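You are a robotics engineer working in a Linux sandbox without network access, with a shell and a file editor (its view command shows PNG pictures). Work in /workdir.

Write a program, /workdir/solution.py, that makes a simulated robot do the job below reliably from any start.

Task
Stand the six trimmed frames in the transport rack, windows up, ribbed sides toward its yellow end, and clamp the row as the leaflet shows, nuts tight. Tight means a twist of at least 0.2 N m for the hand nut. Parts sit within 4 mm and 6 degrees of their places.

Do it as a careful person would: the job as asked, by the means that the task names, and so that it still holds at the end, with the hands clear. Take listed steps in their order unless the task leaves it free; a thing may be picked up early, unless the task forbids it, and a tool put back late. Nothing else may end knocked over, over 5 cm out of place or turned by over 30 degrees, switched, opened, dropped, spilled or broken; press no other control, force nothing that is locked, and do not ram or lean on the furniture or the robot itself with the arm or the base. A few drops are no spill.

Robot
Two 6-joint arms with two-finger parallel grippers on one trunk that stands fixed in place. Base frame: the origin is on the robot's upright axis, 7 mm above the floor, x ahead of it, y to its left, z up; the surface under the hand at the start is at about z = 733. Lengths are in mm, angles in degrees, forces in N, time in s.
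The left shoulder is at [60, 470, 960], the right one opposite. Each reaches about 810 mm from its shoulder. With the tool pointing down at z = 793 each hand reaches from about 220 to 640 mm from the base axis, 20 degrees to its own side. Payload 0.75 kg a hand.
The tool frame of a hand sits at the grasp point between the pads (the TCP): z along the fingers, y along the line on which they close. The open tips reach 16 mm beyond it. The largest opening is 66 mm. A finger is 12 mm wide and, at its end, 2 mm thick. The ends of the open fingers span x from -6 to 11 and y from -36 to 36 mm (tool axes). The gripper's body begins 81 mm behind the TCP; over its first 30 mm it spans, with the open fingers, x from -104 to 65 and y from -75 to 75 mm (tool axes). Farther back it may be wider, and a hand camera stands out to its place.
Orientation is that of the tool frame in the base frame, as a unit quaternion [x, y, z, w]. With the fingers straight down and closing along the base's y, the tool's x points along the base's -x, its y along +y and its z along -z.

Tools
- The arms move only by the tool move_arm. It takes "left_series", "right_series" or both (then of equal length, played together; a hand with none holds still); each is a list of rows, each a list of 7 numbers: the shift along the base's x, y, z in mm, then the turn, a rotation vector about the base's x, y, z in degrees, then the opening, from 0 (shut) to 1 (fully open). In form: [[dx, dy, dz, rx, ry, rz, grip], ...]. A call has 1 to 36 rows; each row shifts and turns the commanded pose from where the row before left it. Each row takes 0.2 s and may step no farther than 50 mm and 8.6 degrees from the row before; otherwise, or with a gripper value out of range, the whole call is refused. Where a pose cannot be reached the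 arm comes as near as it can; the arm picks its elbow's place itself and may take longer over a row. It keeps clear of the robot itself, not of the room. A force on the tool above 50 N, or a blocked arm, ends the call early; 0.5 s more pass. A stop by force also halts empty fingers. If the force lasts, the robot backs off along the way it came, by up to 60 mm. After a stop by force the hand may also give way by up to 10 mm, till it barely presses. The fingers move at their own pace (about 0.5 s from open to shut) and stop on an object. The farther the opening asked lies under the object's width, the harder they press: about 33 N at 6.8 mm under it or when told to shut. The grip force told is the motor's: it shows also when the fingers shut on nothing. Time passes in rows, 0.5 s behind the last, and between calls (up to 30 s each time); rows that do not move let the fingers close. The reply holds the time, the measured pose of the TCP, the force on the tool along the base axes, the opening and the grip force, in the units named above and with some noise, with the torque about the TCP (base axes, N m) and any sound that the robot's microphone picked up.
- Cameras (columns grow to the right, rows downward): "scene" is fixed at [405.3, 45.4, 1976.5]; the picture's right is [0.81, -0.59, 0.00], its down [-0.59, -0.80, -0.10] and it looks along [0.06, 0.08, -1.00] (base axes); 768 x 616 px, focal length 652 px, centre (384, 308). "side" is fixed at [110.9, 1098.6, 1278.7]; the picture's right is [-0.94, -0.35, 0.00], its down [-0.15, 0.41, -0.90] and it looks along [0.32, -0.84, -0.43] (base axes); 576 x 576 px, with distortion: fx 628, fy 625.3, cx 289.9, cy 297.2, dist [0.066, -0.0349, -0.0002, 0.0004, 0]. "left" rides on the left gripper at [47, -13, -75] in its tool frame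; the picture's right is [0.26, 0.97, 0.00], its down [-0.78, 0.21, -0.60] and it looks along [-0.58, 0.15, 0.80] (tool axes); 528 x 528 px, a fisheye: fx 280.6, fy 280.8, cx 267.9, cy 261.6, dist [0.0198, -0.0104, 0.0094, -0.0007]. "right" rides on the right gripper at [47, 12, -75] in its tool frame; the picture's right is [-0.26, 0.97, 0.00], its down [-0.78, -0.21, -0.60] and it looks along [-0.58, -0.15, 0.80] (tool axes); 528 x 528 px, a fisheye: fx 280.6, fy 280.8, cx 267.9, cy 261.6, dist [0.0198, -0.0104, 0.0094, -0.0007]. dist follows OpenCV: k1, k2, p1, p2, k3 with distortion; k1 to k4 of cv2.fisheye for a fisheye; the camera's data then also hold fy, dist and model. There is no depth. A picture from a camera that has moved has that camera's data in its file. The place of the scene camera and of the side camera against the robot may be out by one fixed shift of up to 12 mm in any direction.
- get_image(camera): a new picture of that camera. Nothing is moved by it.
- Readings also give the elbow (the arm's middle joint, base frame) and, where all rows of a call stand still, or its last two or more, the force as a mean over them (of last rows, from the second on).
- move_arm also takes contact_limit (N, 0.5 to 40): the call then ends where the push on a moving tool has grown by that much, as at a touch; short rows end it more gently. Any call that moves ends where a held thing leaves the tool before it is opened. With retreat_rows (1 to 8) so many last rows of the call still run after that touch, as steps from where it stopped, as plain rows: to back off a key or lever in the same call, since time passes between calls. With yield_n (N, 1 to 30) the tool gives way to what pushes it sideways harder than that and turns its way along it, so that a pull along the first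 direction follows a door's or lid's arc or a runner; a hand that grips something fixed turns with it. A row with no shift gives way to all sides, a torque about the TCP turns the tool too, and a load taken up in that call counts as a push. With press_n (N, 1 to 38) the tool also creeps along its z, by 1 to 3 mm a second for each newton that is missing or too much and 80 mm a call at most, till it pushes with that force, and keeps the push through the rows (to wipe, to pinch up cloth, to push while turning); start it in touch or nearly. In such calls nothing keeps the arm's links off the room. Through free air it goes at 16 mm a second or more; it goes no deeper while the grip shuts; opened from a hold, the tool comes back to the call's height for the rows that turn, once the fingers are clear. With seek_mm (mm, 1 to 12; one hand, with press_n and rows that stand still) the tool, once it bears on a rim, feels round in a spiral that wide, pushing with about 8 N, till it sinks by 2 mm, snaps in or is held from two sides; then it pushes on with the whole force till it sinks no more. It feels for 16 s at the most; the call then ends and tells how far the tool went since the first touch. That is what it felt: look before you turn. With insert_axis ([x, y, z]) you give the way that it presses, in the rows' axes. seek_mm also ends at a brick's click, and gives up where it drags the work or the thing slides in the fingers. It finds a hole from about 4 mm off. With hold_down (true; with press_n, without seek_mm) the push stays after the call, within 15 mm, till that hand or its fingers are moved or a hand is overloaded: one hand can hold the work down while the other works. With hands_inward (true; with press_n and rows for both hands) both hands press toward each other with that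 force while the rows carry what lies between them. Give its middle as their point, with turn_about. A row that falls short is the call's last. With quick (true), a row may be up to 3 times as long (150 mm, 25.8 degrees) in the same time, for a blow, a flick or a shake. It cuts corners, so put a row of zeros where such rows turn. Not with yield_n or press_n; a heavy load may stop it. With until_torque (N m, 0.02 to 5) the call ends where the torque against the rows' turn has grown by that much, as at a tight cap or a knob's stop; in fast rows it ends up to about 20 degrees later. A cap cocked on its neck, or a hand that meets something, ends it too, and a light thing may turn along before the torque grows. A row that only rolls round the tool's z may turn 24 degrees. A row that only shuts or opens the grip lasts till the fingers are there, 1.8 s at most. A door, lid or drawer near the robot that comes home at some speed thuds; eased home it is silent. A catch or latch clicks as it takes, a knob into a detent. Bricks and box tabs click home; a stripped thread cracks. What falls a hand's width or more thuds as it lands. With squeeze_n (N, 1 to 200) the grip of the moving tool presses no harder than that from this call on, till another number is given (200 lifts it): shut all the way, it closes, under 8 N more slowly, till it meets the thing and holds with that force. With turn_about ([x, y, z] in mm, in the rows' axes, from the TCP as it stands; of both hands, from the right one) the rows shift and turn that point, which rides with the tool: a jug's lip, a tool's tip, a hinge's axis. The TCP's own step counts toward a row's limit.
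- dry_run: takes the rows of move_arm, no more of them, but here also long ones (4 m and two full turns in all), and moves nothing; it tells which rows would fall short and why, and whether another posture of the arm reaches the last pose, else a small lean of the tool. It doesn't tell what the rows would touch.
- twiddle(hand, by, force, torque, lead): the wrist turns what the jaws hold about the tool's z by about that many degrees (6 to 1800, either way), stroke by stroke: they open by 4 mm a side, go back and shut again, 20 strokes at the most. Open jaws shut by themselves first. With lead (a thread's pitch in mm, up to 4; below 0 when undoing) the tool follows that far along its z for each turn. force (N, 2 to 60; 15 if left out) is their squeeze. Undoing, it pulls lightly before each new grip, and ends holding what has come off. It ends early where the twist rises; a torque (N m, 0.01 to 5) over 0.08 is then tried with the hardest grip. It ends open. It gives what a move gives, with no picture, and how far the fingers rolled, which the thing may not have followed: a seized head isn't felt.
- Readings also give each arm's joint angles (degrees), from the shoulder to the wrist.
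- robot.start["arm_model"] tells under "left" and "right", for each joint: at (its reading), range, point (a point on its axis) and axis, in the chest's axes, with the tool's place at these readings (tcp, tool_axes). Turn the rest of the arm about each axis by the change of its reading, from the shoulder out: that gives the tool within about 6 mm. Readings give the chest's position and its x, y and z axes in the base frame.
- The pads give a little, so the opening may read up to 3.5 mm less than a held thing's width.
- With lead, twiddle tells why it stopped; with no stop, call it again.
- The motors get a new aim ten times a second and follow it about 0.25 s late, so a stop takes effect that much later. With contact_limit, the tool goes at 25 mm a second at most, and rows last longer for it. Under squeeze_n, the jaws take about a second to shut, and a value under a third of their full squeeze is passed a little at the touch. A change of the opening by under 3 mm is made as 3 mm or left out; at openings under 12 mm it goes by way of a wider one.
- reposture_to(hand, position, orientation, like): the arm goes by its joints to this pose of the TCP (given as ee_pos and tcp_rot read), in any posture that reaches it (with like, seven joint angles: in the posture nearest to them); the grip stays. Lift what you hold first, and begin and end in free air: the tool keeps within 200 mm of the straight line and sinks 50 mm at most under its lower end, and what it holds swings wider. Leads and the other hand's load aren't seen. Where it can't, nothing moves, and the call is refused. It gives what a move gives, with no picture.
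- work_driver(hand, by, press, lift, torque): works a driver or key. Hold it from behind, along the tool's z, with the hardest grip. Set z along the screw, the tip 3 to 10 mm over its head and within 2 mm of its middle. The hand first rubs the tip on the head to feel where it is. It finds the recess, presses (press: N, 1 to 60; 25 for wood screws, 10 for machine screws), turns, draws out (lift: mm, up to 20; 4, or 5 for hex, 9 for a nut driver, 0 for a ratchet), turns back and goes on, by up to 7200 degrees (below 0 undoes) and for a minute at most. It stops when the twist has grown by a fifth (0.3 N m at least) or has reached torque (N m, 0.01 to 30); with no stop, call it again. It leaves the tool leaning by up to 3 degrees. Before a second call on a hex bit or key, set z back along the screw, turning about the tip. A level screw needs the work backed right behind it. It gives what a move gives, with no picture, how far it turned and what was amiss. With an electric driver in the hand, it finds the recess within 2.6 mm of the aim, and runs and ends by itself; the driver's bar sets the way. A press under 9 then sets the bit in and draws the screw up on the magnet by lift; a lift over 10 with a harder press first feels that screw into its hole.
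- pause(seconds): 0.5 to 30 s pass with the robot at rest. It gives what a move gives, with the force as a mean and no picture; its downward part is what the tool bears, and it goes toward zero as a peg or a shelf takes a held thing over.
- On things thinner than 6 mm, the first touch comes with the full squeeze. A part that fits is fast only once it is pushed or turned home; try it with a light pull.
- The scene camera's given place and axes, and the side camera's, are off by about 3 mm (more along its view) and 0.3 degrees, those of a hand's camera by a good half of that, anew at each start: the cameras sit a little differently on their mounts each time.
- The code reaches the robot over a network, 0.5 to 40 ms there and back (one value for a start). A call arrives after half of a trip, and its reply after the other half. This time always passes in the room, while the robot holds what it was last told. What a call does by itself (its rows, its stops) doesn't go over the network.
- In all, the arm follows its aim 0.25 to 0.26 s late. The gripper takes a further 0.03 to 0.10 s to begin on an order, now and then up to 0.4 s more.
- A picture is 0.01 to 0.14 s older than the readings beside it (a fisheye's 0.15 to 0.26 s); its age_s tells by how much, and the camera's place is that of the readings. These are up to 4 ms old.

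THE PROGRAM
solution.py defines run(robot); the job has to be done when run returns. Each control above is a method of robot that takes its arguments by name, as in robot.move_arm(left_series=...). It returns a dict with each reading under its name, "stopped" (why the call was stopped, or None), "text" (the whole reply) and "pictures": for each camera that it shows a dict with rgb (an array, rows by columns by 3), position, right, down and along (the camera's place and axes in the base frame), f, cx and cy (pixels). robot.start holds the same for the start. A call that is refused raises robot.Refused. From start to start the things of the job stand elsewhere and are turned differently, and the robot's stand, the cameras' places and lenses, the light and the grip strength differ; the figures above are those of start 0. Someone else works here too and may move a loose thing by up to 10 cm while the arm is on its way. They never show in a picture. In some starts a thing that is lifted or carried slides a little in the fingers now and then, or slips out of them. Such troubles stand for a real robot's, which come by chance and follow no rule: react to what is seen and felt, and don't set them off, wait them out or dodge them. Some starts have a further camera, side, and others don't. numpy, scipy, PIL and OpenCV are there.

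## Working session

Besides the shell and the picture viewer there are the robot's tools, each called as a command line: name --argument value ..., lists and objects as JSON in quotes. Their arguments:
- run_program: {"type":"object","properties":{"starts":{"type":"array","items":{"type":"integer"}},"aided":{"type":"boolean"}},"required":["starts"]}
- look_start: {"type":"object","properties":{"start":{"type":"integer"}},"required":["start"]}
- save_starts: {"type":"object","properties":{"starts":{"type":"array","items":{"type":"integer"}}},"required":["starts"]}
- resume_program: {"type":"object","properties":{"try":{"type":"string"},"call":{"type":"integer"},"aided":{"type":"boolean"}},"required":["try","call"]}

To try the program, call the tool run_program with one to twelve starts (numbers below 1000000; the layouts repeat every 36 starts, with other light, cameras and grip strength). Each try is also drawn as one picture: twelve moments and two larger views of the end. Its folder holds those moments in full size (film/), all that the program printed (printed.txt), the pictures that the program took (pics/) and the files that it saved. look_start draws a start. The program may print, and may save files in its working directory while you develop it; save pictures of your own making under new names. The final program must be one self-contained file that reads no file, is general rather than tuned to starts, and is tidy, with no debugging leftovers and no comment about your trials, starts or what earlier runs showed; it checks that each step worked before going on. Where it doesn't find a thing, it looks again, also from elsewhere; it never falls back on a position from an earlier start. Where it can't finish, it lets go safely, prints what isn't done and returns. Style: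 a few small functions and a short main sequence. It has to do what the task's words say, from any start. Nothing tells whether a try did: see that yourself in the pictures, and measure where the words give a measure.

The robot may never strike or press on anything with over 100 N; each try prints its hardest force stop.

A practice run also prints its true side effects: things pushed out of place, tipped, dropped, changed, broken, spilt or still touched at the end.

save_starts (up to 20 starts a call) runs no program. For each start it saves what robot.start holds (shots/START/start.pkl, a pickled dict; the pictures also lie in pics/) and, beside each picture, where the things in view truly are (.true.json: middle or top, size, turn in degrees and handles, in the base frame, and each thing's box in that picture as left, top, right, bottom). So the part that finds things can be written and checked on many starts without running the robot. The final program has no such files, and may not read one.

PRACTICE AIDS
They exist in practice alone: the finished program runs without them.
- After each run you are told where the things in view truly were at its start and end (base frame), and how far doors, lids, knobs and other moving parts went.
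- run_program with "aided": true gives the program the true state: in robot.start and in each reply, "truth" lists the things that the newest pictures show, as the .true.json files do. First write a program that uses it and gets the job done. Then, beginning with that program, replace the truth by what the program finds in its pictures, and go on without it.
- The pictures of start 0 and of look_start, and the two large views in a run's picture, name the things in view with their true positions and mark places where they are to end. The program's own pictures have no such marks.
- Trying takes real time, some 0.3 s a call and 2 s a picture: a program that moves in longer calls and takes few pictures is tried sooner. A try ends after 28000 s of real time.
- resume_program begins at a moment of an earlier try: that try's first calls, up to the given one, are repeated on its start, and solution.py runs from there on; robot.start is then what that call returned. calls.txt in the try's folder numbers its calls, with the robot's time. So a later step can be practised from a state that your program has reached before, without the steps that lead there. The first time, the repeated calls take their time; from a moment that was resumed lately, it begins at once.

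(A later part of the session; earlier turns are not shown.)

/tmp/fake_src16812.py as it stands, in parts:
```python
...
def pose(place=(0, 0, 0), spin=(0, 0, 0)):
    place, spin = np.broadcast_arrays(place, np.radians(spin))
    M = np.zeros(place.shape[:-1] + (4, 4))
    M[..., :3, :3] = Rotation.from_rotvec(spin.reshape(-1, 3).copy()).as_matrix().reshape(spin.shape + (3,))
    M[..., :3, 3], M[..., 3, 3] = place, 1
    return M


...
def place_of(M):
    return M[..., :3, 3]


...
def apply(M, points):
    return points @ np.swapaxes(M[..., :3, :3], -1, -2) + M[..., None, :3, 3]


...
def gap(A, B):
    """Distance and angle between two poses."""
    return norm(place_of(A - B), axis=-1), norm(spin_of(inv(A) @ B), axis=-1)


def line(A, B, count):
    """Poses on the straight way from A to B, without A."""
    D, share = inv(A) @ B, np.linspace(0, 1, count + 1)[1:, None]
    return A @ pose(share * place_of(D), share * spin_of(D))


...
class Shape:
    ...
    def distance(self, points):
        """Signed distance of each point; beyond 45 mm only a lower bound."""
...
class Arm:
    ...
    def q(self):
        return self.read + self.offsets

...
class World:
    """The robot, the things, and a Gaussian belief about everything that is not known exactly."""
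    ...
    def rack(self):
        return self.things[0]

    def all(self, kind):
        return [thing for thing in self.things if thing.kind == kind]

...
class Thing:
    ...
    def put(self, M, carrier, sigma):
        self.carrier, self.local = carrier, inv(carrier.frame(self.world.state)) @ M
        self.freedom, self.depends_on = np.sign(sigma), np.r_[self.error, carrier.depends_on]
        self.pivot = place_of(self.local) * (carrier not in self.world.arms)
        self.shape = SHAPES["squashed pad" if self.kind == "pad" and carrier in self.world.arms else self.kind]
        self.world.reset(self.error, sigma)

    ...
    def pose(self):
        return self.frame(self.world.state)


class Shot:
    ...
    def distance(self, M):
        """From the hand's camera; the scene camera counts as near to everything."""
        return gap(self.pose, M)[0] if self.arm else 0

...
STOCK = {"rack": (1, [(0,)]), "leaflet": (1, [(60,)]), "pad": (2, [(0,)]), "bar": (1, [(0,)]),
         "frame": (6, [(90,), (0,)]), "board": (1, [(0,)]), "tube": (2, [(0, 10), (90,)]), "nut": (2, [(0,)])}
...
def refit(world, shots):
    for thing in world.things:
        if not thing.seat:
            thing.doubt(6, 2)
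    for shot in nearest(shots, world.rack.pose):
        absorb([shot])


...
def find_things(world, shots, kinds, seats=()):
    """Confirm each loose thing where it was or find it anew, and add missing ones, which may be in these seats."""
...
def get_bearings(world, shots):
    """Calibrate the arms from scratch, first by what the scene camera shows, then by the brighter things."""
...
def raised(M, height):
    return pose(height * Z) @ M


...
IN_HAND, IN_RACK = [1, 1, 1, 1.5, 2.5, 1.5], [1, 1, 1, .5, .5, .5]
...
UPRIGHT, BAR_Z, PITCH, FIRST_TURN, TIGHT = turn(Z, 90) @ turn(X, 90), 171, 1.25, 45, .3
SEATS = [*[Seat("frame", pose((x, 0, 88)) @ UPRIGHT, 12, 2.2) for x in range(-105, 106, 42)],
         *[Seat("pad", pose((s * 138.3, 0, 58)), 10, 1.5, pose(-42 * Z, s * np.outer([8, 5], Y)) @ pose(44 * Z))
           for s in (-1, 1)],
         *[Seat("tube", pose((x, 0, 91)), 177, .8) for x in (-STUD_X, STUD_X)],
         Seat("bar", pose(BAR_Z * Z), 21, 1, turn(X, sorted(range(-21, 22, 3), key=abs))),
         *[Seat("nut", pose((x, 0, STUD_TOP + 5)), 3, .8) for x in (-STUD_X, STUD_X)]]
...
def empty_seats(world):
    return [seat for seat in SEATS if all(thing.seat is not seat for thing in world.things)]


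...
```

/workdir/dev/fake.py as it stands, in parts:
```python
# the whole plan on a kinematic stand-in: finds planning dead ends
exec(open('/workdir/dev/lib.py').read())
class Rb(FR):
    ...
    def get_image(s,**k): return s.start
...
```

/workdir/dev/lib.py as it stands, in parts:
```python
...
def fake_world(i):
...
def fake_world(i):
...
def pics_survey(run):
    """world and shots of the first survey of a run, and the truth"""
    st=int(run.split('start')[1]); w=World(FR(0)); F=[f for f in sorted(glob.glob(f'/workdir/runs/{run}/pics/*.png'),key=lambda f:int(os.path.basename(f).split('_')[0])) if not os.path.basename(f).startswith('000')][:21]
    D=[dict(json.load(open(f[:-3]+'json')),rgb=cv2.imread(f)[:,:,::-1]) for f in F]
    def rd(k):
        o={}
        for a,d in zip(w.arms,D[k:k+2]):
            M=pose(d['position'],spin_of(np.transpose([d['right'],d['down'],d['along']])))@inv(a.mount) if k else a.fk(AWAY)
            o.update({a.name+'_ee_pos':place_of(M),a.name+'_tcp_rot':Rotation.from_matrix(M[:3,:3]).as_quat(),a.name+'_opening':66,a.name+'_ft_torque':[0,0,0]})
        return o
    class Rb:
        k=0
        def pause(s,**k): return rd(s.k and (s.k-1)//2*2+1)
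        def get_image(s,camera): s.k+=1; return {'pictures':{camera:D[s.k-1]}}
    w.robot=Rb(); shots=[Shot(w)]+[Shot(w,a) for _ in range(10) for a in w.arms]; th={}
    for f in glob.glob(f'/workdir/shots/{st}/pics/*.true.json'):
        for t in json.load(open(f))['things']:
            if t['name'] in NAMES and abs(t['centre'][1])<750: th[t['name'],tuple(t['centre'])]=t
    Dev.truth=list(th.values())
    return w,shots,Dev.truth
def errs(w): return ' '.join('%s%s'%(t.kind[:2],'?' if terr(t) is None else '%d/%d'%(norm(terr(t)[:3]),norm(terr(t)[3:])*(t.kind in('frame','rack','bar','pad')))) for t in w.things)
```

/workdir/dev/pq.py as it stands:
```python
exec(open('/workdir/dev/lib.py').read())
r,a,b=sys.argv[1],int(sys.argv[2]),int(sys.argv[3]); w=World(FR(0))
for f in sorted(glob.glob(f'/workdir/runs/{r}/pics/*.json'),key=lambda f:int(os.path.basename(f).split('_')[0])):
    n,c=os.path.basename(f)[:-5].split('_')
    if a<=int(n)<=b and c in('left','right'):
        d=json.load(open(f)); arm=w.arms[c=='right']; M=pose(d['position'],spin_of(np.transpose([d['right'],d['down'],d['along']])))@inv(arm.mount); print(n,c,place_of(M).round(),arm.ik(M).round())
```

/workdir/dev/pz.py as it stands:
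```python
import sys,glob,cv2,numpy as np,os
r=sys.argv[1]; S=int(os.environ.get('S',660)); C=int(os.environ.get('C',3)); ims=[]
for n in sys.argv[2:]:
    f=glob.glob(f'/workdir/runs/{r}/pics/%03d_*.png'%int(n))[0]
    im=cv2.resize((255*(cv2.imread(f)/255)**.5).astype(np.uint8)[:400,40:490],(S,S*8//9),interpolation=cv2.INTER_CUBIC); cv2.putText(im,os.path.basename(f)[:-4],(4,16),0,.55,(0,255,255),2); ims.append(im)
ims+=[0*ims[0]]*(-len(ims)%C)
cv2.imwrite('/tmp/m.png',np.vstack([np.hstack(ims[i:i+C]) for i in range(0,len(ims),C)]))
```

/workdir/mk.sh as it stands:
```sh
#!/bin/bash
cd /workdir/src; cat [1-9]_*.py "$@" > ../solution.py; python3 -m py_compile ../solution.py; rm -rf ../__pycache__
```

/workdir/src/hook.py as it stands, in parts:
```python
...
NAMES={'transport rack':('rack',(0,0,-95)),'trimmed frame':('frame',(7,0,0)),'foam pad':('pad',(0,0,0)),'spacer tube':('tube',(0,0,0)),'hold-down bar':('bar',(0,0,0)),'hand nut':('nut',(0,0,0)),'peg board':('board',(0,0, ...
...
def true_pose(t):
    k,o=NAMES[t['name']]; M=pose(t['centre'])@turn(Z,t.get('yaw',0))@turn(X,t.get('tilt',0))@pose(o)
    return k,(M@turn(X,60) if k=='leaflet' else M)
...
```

View /tmp/m.png

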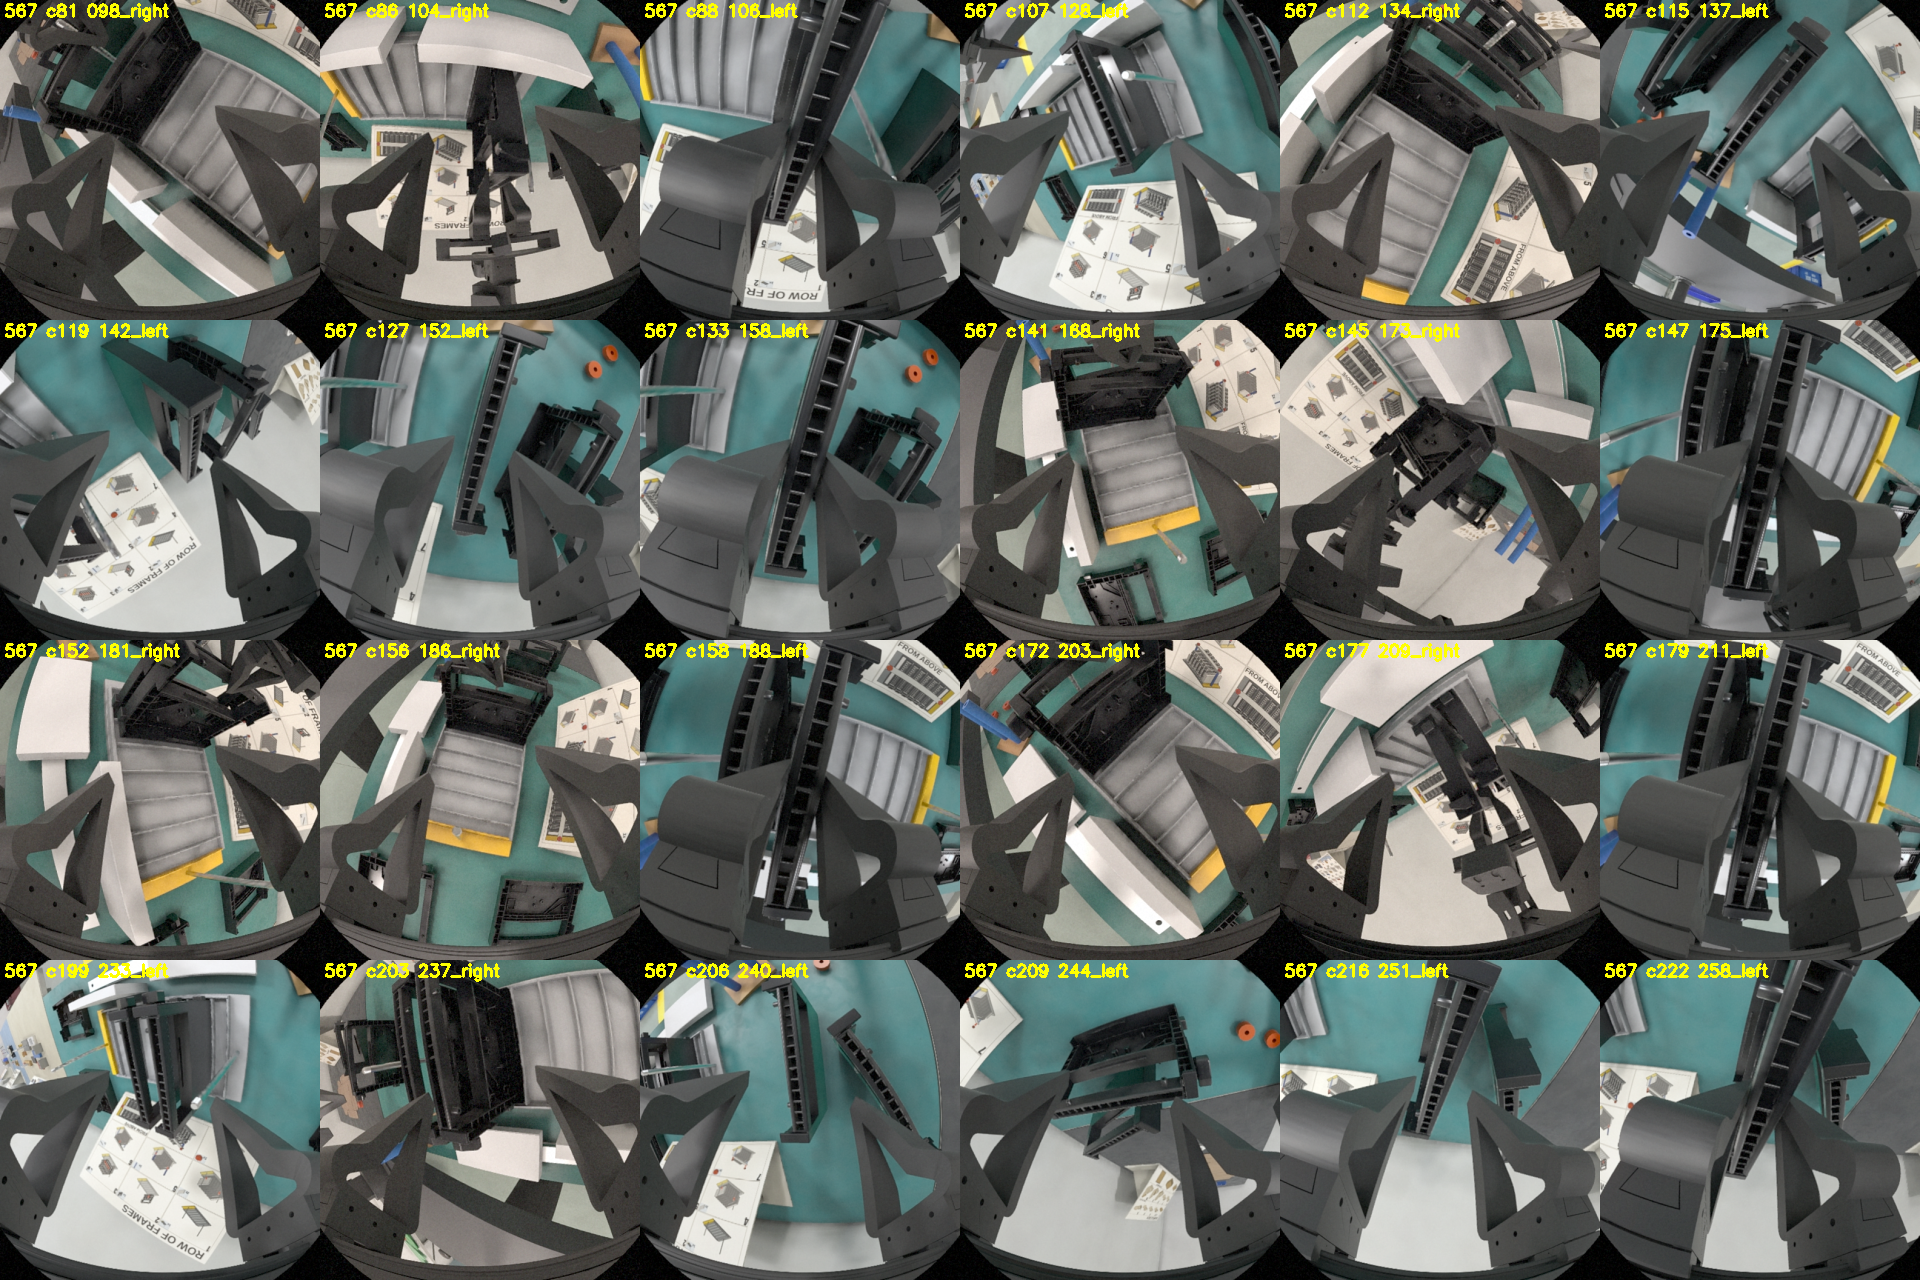

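```bash
cd /workdir; cat > src/exp9.py <<'E'
def run(robot):
    w=World(robot); a=w.arms[0]; T={}
    for c in ('scene','left'):
        for t in robot.get_image(camera=c)['truth']: T[t['name'],tuple(t['centre'])]=t
    T=[t for t in T.values() if t['name'] in NAMES]; R=true_pose([t for t in T if 'rack' in t['name']][0])[1]
    print('tool',place_of(inv(R)@a.tool).round(),(inv(R)@a.tool)[:3,:3].T.round(2).tolist(),a.q.round(),a.opening)
    for t in T:
        k,M=true_pose(t)
        if k in('frame','pad') and gap(M,a.tool)[0]<300: print(k,apply(inv(R),np.array([t['centre']]))[0].round(),{k:v for k,v in t.items() if k not in('name','centre','box')})
E
./mk.sh hook.py exp9.py; python3 dev/pq.py 062_start567 150 190; python3 dev/pz.py 062_start567 158 175 168 173
```

```text
152 left [463. 294. 925.] [19. 24. 84.  9. 79. 36.]
158 left [456. 293. 922.] [20. 23. 86. 10. 78. 37.]
168 right [475. -77. 997.] [ 31.  29.  71.  43.  63. 100.]
173 right [351. -67. 881.] [  67.   21.  118. -102.   34.   70.]
175 left [473.  76. 919.] [  45.   42.   53.   -4.   77. -117.]
181 right [401. -74. 902.] [ 43.  19. 119. 132.  24. -14.]
186 right [ 537. -138.  998.] [18. 47. 45. 56. 90. 70.]
188 left [469.  80. 905.] [  50.   38.   65.  -21.   67. -107.]
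```

resume_program --try "062_start567" --call 135 --aided true

```text
start 567: the program ran to its end; ended at 245 s after 2 calls; force stops 0; side effects: row frame is still touched; picture: runs/063_start567/film.png
truly, at the start (base frame, mm): transport rack middle [489.0, 10.0, 832.0], turned -78.0 degrees; trimmed frame middle [478.0, 252.0, 813.0], turned 10.0 degrees; trimmed frame middle [461.0, 307.0, 813.0], turned -167.0 degrees; trimmed frame middle [464.0, 392.0, 813.0], turned 4.0 degrees; trimmed frame middle [512.0, 506.0, 813.0], turned -144.0 degrees; trimmed frame middle [457.0, -330.0, 756.0], turned -76.0 degrees; trimmed frame middle [735.0, -241.0, 756.0], turned -166.0 degrees; foam pad middle [346.0, 91.0, 783.0], turned 11.0 degrees; spacer tube middle [254.0, 290.0, 826.0], turned -55.0 degrees; foam pad middle [387.0, -115.0, 783.0], turned 11.0 degrees; spacer tube middle [288.0, 241.0, 826.0], turned -55.0 degrees; hold-down bar middle [320.0, -35.0, 746.0], turned -77.0 degrees; hand nut middle [278.0, 421.0, 746.0], turned 14.0 degrees; hand nut middle [222.0, 437.0, 746.0], turned 118.0 degrees; peg board middle [271.0, 266.0, 758.0], turned -55.0 degrees
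truly, at the end (base frame, mm): transport rack middle [489.0, 10.0, 832.0], turned -78.0 degrees; trimmed frame middle [463.0, 111.0, 826.0], turned 12.0 degrees; trimmed frame middle [387.0, 158.0, 1275.0], turned -168.0 degrees; trimmed frame middle [464.0, 392.0, 813.0], turned 4.0 degrees; trimmed frame middle [512.0, 506.0, 813.0], turned -144.0 degrees; trimmed frame middle [457.0, -330.0, 756.0], turned -76.0 degrees; trimmed frame middle [735.0, -241.0, 756.0], turned -166.0 degrees; foam pad middle [346.0, 91.0, 783.0], turned 11.0 degrees; spacer tube middle [254.0, 290.0, 826.0], turned -55.0 degrees; foam pad middle [387.0, -115.0, 783.0], turned 11.0 degrees; spacer tube middle [288.0, 241.0, 826.0], turned -55.0 degrees; hold-down bar middle [320.0, -35.0, 746.0], turned -77.0 degrees; hand nut middle [278.0, 421.0, 746.0], turned 14.0 degrees; hand nut middle [222.0, 437.0, 746.0], turned 118.0 degrees
tool [-190. -117.  588.] [[-0.02, -0.9, -0.44], [-0.85, 0.25, -0.47], [0.53, 0.36, -0.76]] [49.  3. 40. -4. 97. 51.] 16.1
frame [-166.  -69.  538.] {'size': [190.0, 150.0, 36.0], 'yaw': -168.0, 'tilt': 112, 'foot_top_z': [1158.0, 1392.0]}
```

resume_program --try "062_start567" --call 137 --aided true

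```text
start 567: the program ran to its end; ended at 253 s after 2 calls; force stops 0; side effects: row frame is still touched; picture: runs/064_start567/film.png
truly, at the start (base frame, mm): transport rack middle [489.0, 10.0, 832.0], turned -78.0 degrees; trimmed frame middle [478.0, 252.0, 813.0], turned 10.0 degrees; trimmed frame middle [461.0, 307.0, 813.0], turned -167.0 degrees; trimmed frame middle [464.0, 392.0, 813.0], turned 4.0 degrees; trimmed frame middle [512.0, 506.0, 813.0], turned -144.0 degrees; trimmed frame middle [457.0, -330.0, 756.0], turned -76.0 degrees; trimmed frame middle [735.0, -241.0, 756.0], turned -166.0 degrees; foam pad middle [346.0, 91.0, 783.0], turned 11.0 degrees; spacer tube middle [254.0, 290.0, 826.0], turned -55.0 degrees; foam pad middle [387.0, -115.0, 783.0], turned 11.0 degrees; spacer tube middle [288.0, 241.0, 826.0], turned -55.0 degrees; hold-down bar middle [320.0, -35.0, 746.0], turned -77.0 degrees; hand nut middle [278.0, 421.0, 746.0], turned 14.0 degrees; hand nut middle [222.0, 437.0, 746.0], turned 118.0 degrees; peg board middle [271.0, 266.0, 758.0], turned -55.0 degrees
truly, at the end (base frame, mm): transport rack middle [489.0, 10.0, 832.0], turned -78.0 degrees; trimmed frame middle [463.0, 111.0, 826.0], turned 12.0 degrees; trimmed frame middle [393.0, 24.0, 935.0], turned 11.0 degrees; trimmed frame middle [464.0, 392.0, 813.0], turned 4.0 degrees; trimmed frame middle [512.0, 506.0, 813.0], turned -144.0 degrees; trimmed frame middle [457.0, -330.0, 756.0], turned -76.0 degrees; trimmed frame middle [735.0, -241.0, 756.0], turned -166.0 degrees; foam pad middle [346.0, 91.0, 783.0], turned 11.0 degrees; spacer tube middle [254.0, 290.0, 826.0], turned -55.0 degrees; foam pad middle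 [387.0, -115.0, 783.0], turned 11.0 degrees; spacer tube middle [288.0, 241.0, 826.0], turned -55.0 degrees; hold-down bar middle [320.0, -35.0, 746.0], turned -77.0 degrees; hand nut middle [278.0, 421.0, 746.0], turned 14.0 degrees; hand nut middle [222.0, 437.0, 746.0], turned 118.0 degrees; peg board middle [271.0, 266.0, 758.0], turned -55.0 degrees; leaflet middle [747.0, 109.0, 870.0], turned -84.0 degrees
tool [-44. -89. 266.] [[-0.07, 0.99, 0.07], [1.0, 0.06, 0.07], [0.07, 0.08, -0.99]] [  53.   38.   44.   -2.   92. -111.] 16.1
frame [-104.   -4.   89.] {'size': [190.0, 150.0, 36.0], 'yaw': 12.0, 'tilt': 90, 'foot_top_z': [751.0, 901.0]}
frame [-34. -91. 198.] {'size': [190.0, 150.0, 36.0], 'yaw': 11.0, 'tilt': 88, 'foot_top_z': [858.0, 1012.0]}
pad [-109. -123.   46.] {'size': [20.0, 176.0, 90.0], 'yaw': 11.0, 'tilt': 0, 'foot_top_z': [738.0, 828.0]}
pad [ 101. -126.   46.] {'size': [20.0, 176.0, 90.0], 'yaw': 11.0, 'tilt': 0, 'foot_top_z': [738.0, 828.0]}
```

```bash
cd /workdir; ./mk.sh; sed -i "s#for f in glob.glob(f'/workdir/shots/{st}/pics/\*.true.json'):#for f in glob.glob(f'/workdir/shots/{st%36}/pics/*.true.json'):#" dev/lib.py; cat > /tmp/t1.py <<'E'
exec(open('/workdir/dev/lib.py').read())
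w=fake_world(27); a=w.arms[0]; R=w.rack.pose
F=sorted(w.all('frame'),key=lambda t:abs(t.pose[1,3]-250)); F[0].put(R@SEATS[0].local,w.rack,IN_RACK)
pad=max(w.all('pad'),key=lambda t:t.pose[1,3])
A=R@pose((-34,-84,198))@UPRIGHT; B=raised(R@SEATS[1].local,22)
print([(pad.shape.distance(apply(inv(pad.pose)@M,F[1].shape.points)).min().round().item()) for M in line(A,B,10)])
w,shots,truth=pics_survey('062_start567'); t=time.time()
get_bearings(w,shots); print(errs(w)); refit(w,shots); find_things(w,shots,STOCK,empty_seats(w)[:1]); refit(w,shots); print(errs(w),time.time()-t)
print([(t.kind,place_of(inv(w.rack.pose)@t.pose).round().tolist()) for t in w.all('pad')+w.all('bar')])
E
python3 /tmp/t1.py
```

```text
[23.0, 14.0, 6.0, -3.0, -7.0, -8.0, -6.0, 2.0, 10.0, 19.0]
ra8/0 le? ba2/0 pa2/0 pa1/0 bo4/0 nu3/0 nu4/0 tu3/0 tu4/0
ra9/0 le? ba2/0 pa2/0 pa1/0 bo4/0 nu4/0 nu4/0 tu3/0 tu4/0 fr1/0 fr2/0 fr4/0 fr3/0 fr3/0 fr5/0 46.69662404060364
[('pad', [-109.0, -125.0, 45.0]), ('pad', [101.0, -126.0, 45.0]), ('bar', [10.0, -176.0, 8.0])]
```

View /tmp/m.png

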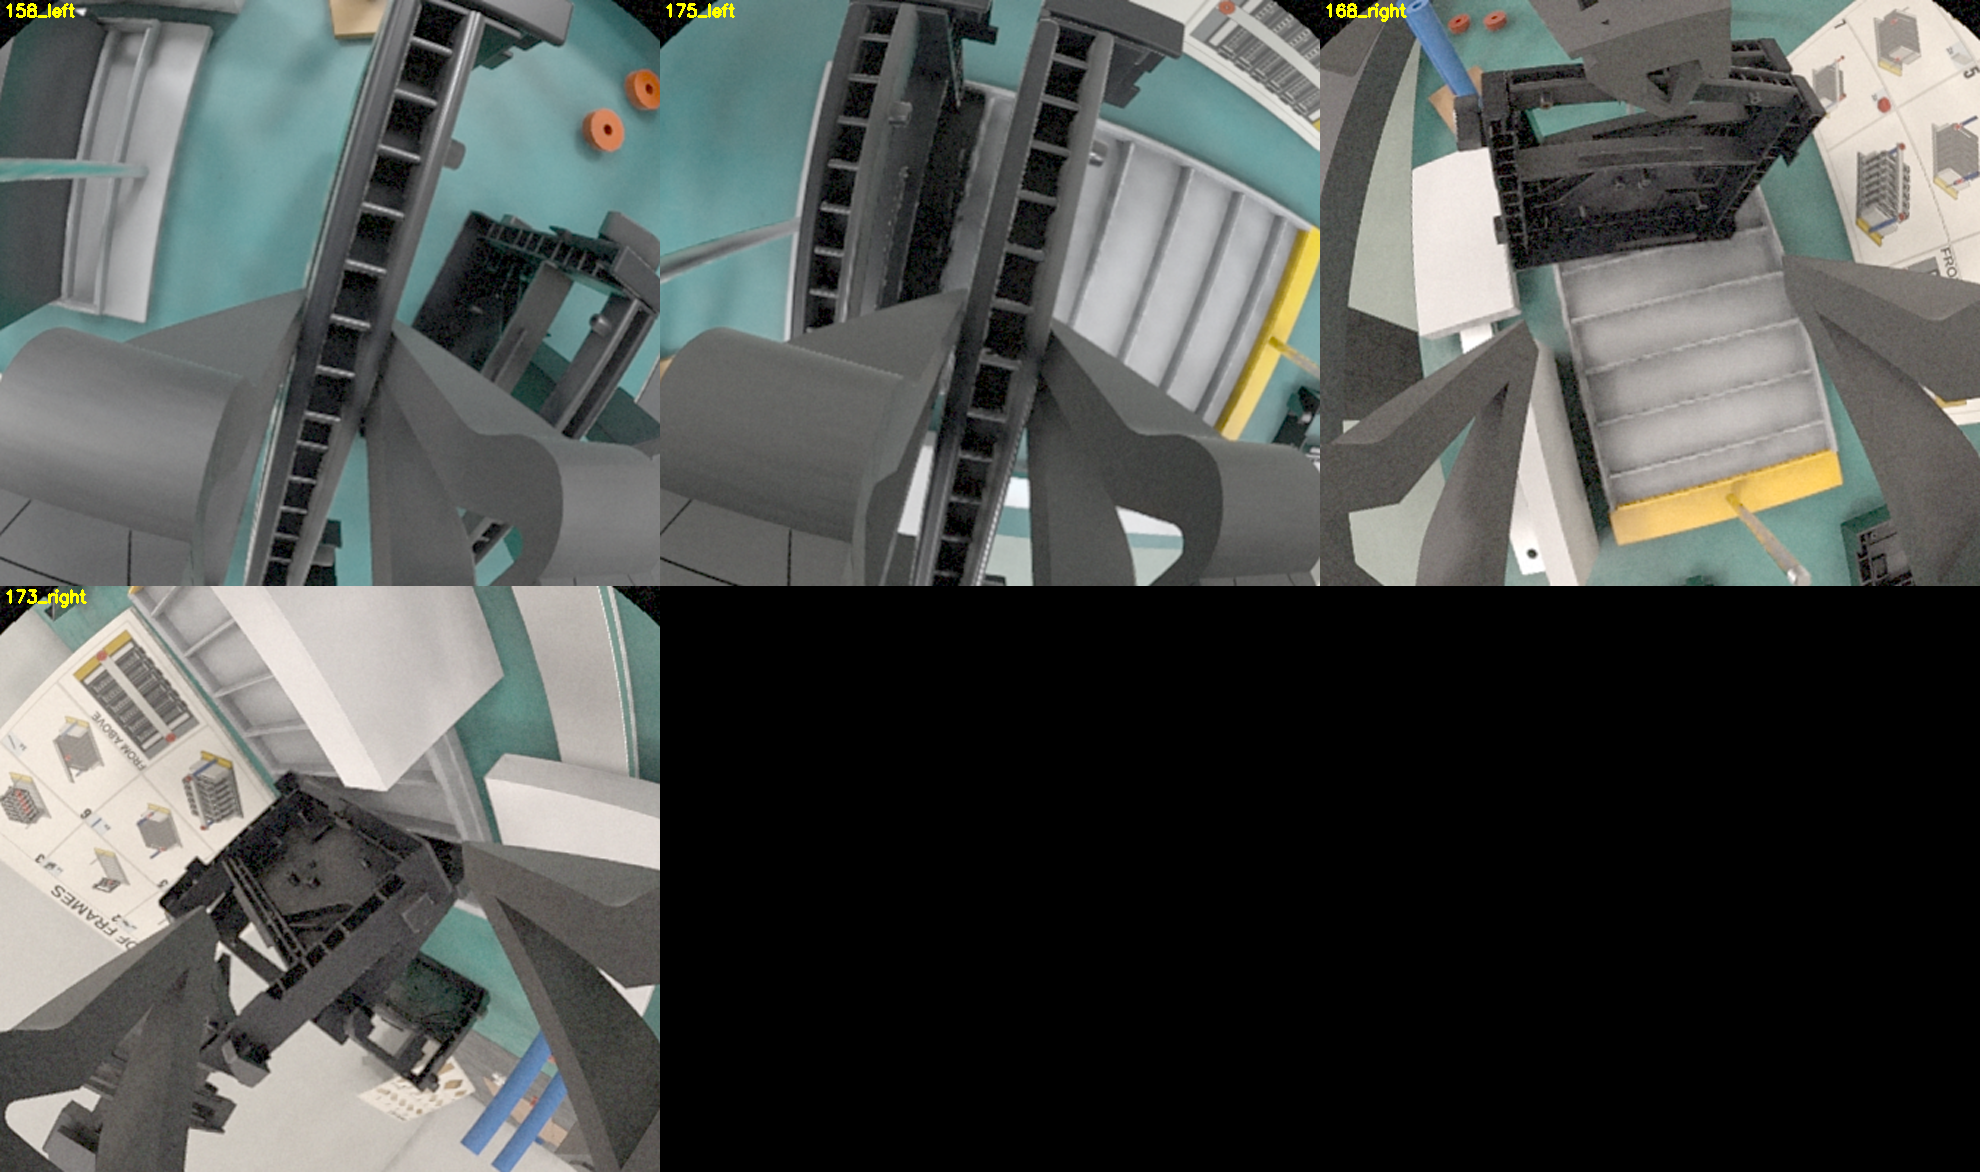

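```bash
cd /workdir && cmp solution.py bak/sol062.py && echo same && wc -l solution.py src/*.py && ls && ls -d */ | head -30
```

```text
same
  1799 solution.py
    71 src/1_geo.py
   126 src/2_shapes.py
   210 src/3_arm.py
   310 src/4_vision.py
   214 src/5_find.py
   168 src/6_paths.py
   165 src/7_grasps.py
   446 src/8_skills.py
    89 src/9_main.py
    40 src/exp.py
     8 src/exp2.py
    80 src/exp3.py
    16 src/exp4.py
    15 src/exp5.py
     3 src/exp6.py
    21 src/exp7.py
    12 src/exp8.py
     9 src/exp9.py
    76 src/hook.py
  3878 total
bak
dev
mk.sh
pics
runs
shots
solution.py
src
start0
bak/
dev/
pics/
runs/
shots/
src/
start0/
```

```bash
cd /workdir && cat src/6_paths.py
```

```text
# ---------------------------------------------------------------- free space, paths and views

SPARE, BACK_OFF, DOUBTS = 6, pose(-45 * Z), [(1, 1), (4, 4), (10, 10)]


class Space:
    """The room that an arm has, as it is believed now; the other arm may be thought of in another posture."""

    def __init__(self, arm, without=None, other=None):
        self.arm, self.solids = arm, arm.world.solids(without or arm.held)
        corners = np.array([apply(M, shape.corners) for shape, M in self.solids])
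        self.low, self.high = corners.min(1) - 45, corners.max(1) + 45
        self.other = cKDTree(np.vstack(arm.other.blocks(arm.other.q if other is None else other, 40)))
        carrying = arm.held and not without
        self.load = apply(inv(arm.tool) @ arm.held.pose, arm.held.shape.points) if carrying else np.zeros((0, 3))

    def distances(self, points, table=True):
        """How far each point is from all things, 45 mm at most."""
        least = np.full(len(points), 45.)
        about = ((points.max(0, initial=-1e9) > self.low) & (points.min(0, initial=1e9) < self.high)).all(1)
        about[0] &= table
        for (shape, M), low, high in itertools.compress(zip(self.solids, self.low, self.high), about):
            near = ((points > low) & (points < high)).all(1)
            if near.any():
                least[near] = np.minimum(least[near], shape.distance((points[near] - place_of(M)) @ M[:3, :3]))
        return least

    def clearance(self, q, opening=None):
        """The least distance of the arm and its load from anything; all but the fingertips get a margin."""
        blocks = self.arm.blocks(q, opening or self.arm.opening)
        tips = np.vstack(blocks[:4] + [apply(self.arm.fk(q), self.load)])
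        points = np.vstack([tips] + blocks[4:])
        to_things = self.distances(points) - 4.5 * (np.arange(len(points)) >= len(tips))
        return min(to_things.min(), self.other.query(points[::3], distance_upper_bound=60)[0].min() - 20)

    def admits(self, q):
        return in_reach(q, slack=4) and self.clearance(q) > -5

    def room(self, tool, width, slack=0):
        """The clearance of the open hand as it goes to a grasp and back."""
        least = np.inf
        for q in self.arm.ik(line(tool @ BACK_OFF @ pose(-22 * Z), tool, 3))[::-1]:
            if least > 0:
                least = min(least, self.clearance(q, width + SPARE) - .5 + slack)
        return least


def route(arm, goal):
    """Joint angles to pass through on a free way to the goal, found by growing a tree from each end."""
    space, ends = Space(arm), np.array([arm.q, goal])
    tight, places = np.array([space.clearance(q) - 1 for q in ends]), place_of(arm.fk(ends))

    def free(a, b, need=0):
        """Whether a leg gives things a wide berth; near the ends it may be narrower, the more so in need."""
        share, length = 0, abs(b - a) @ [11, 11, 8, 5, 6, 3] + 1e-6
        while share < 1:
            q = a + share * (b - a)
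            away, clearance = (norm(places - place_of(arm.fk(q)), axis=1) - need / 4).clip(0), space.clearance(q)
            if clearance < min(30, *(np.minimum(tight, 3000 / (100 + need)) + .15 * away)):
                return False
            share += max(8, clearance) / length
        return True

    def shortened(path):
        last = next(k for k in range(len(path) - 1, 0, -1) if k == 1 or free(path[0], path[k]))
        return [path[last]] + (shortened(path[last:]) if last < len(path) - 1 else [])

    if not space.admits(goal):
        raise Trouble(f"the {arm.name} arm has no room at its goal")
    if free(*ends):
        return [goal]
    trees = [[ends[0]]], [[goal]]
    for attempt in range(1500):
        mine, theirs = trees[attempt % 2], trees[1 - attempt % 2]
        branch = mine[int(len(mine) * RNG.random() ** .6)]
        M, size = arm.fk(branch[-1]), RNG.uniform(15, 130)
        way = Z * RNG.uniform(0, 2) + (unit(arm.shoulder - place_of(M)) + RNG.normal(size=3)) * RNG.random() ** 2
        q = arm.ik(pose(size * unit(way)) @ M) + RNG.normal(size=6) * size / 8 * (RNG.random() < attempt / 600)
        if in_reach(q, slack=2) and free(q, branch[-1], attempt):
            mine.append(branch + [q])
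            partner = min(theirs, key=lambda path: norm(path[-1] - q) * RNG.random() / len(path))
            if free(partner[-1], q, attempt):
                path = mine[-1] + partner[::-1]
                return shortened(path[::-1] if attempt % 2 else path)
    raise Trouble(f"the {arm.name} arm finds no free way")


def travel(arm, goal):
    """Go to a posture on a free way, easing in and out of each leg."""
    if abs(goal - arm.q).max() > 1:
        for q in route(arm, goal):
            pace = 40 if arm.held else 90
            phase = np.linspace(0, np.pi, 3 + int(1.6 * norm((q - arm.q) * LEVERS) / pace))[1:, None]
            follow({arm: arm.q + (q - arm.q) * (1 - np.cos(phase)) / 2}, pace)
        arm.learn()


def aimed(arm, eyes, point):
    """Postures, rolled at random, in which the camera sees the point past the fingers from these places."""
    x, y, z = unit(point - eyes).T
    sight = pose(eyes) @ turn(Z, np.degrees(np.arctan2(y, x))) @ turn(Y, np.degrees(np.arccos(z)))
    return arm.ik(sight @ turn(Z, RNG.uniform(0, 360, len(eyes))) @ turn(X, -22) @ inv(arm.mount))


def knowledge(view, thing):
    """The information that a view gives about the thing's pose."""
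    outline = Outline(view, thing, thing.world.solids())
    slopes = outline.slopes(thing.world.state)[:, thing.error] * thing.freedom
    return slopes.T @ slopes * outline.trust


def viewpoints(arm, point, eyes):
    """Some free postures that look at the point, near ones first, and not from the side of these eyes."""
    sights = unit(RNG.normal(size=(3000, 3)) + .4 * Z)
    distance = RNG.uniform(150, 480, len(sights))
    postures, space = aimed(arm, point + sights * distance[:, None], point), Space(arm)
    effort = distance + norm(postures - arm.q, axis=1) / 3 - 70 * RNG.gumbel(size=len(sights))
    effort += sum(4000 * (sights @ unit(eye - point) - .7).clip(0) for eye in eyes)
    usable = in_reach(postures) & (sights[:, 2] > .1)
    free = (q for q in postures[usable][np.argsort(effort[usable])] if space.clearance(q, 66) > 32)
    return list(itertools.islice(free, 16)) or [arm.q]


def best_view(thing, point, taken):
    """The free arm and the posture whose picture, with those taken, would leave least doubt about the thing."""
    world, known = thing.world, sum((knowledge(shot, thing) for shot in taken), np.eye(6))
    slopes = apply(thing.frame(world.state + np.eye(len(world.state))[thing.error]) - thing.pose, thing.shape.corners)
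    slopes = slopes.reshape(6, -1) * thing.freedom[:, None]

    def cost(arm, q):
        doubt = np.trace(slopes.T @ inv(known + knowledge(world.last_shot[arm].imagined(q), thing)) @ slopes)
        return np.log(doubt) + norm(q - arm.q) / 800

    views = [(cost(arm, q), arm, q) for arm in world.arms if not arm.held
             for q in viewpoints(arm, point, [place_of(shot.pose) for shot in taken])]
    return min(views, key=first)[1:]


def pictures_of(thing, point=None):
    """Two pictures of a thing by free hands, and one by the hand that holds it."""
    world, shots = thing.world, []
    for _ in range(2):
        arm, q = best_view(thing, apply(thing.pose, thing.shape.corners).mean(0) if point is None else point, shots)
        travel(arm, q)
        arm.grip(66)
        shots.append(Shot(world, arm))
    return shots + [Shot(world, arm) for arm in world.arms if arm.held]


def confirm(*things, point=None):
    """Find the things in close pictures of the last one, from new places if need be."""
    for _ in range(3):
        shots = pictures_of(things[-1], point)
        if all(spot(shots, thing, DOUBTS) > .5 for thing in things):
            return
    raise Trouble(f"a {things[-1].kind} is not where it should be")


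def glance(arm, thing):
    """Whether the thing is where it should be, as seen by this hand from where it is."""
    return spot([Shot(arm.world, arm)], thing, [(.3, .3)], GOOD_FIT) > GOOD_FIT


def check_load(arm):
    if not glance(arm, arm.held):
        confirm(arm.held)
```

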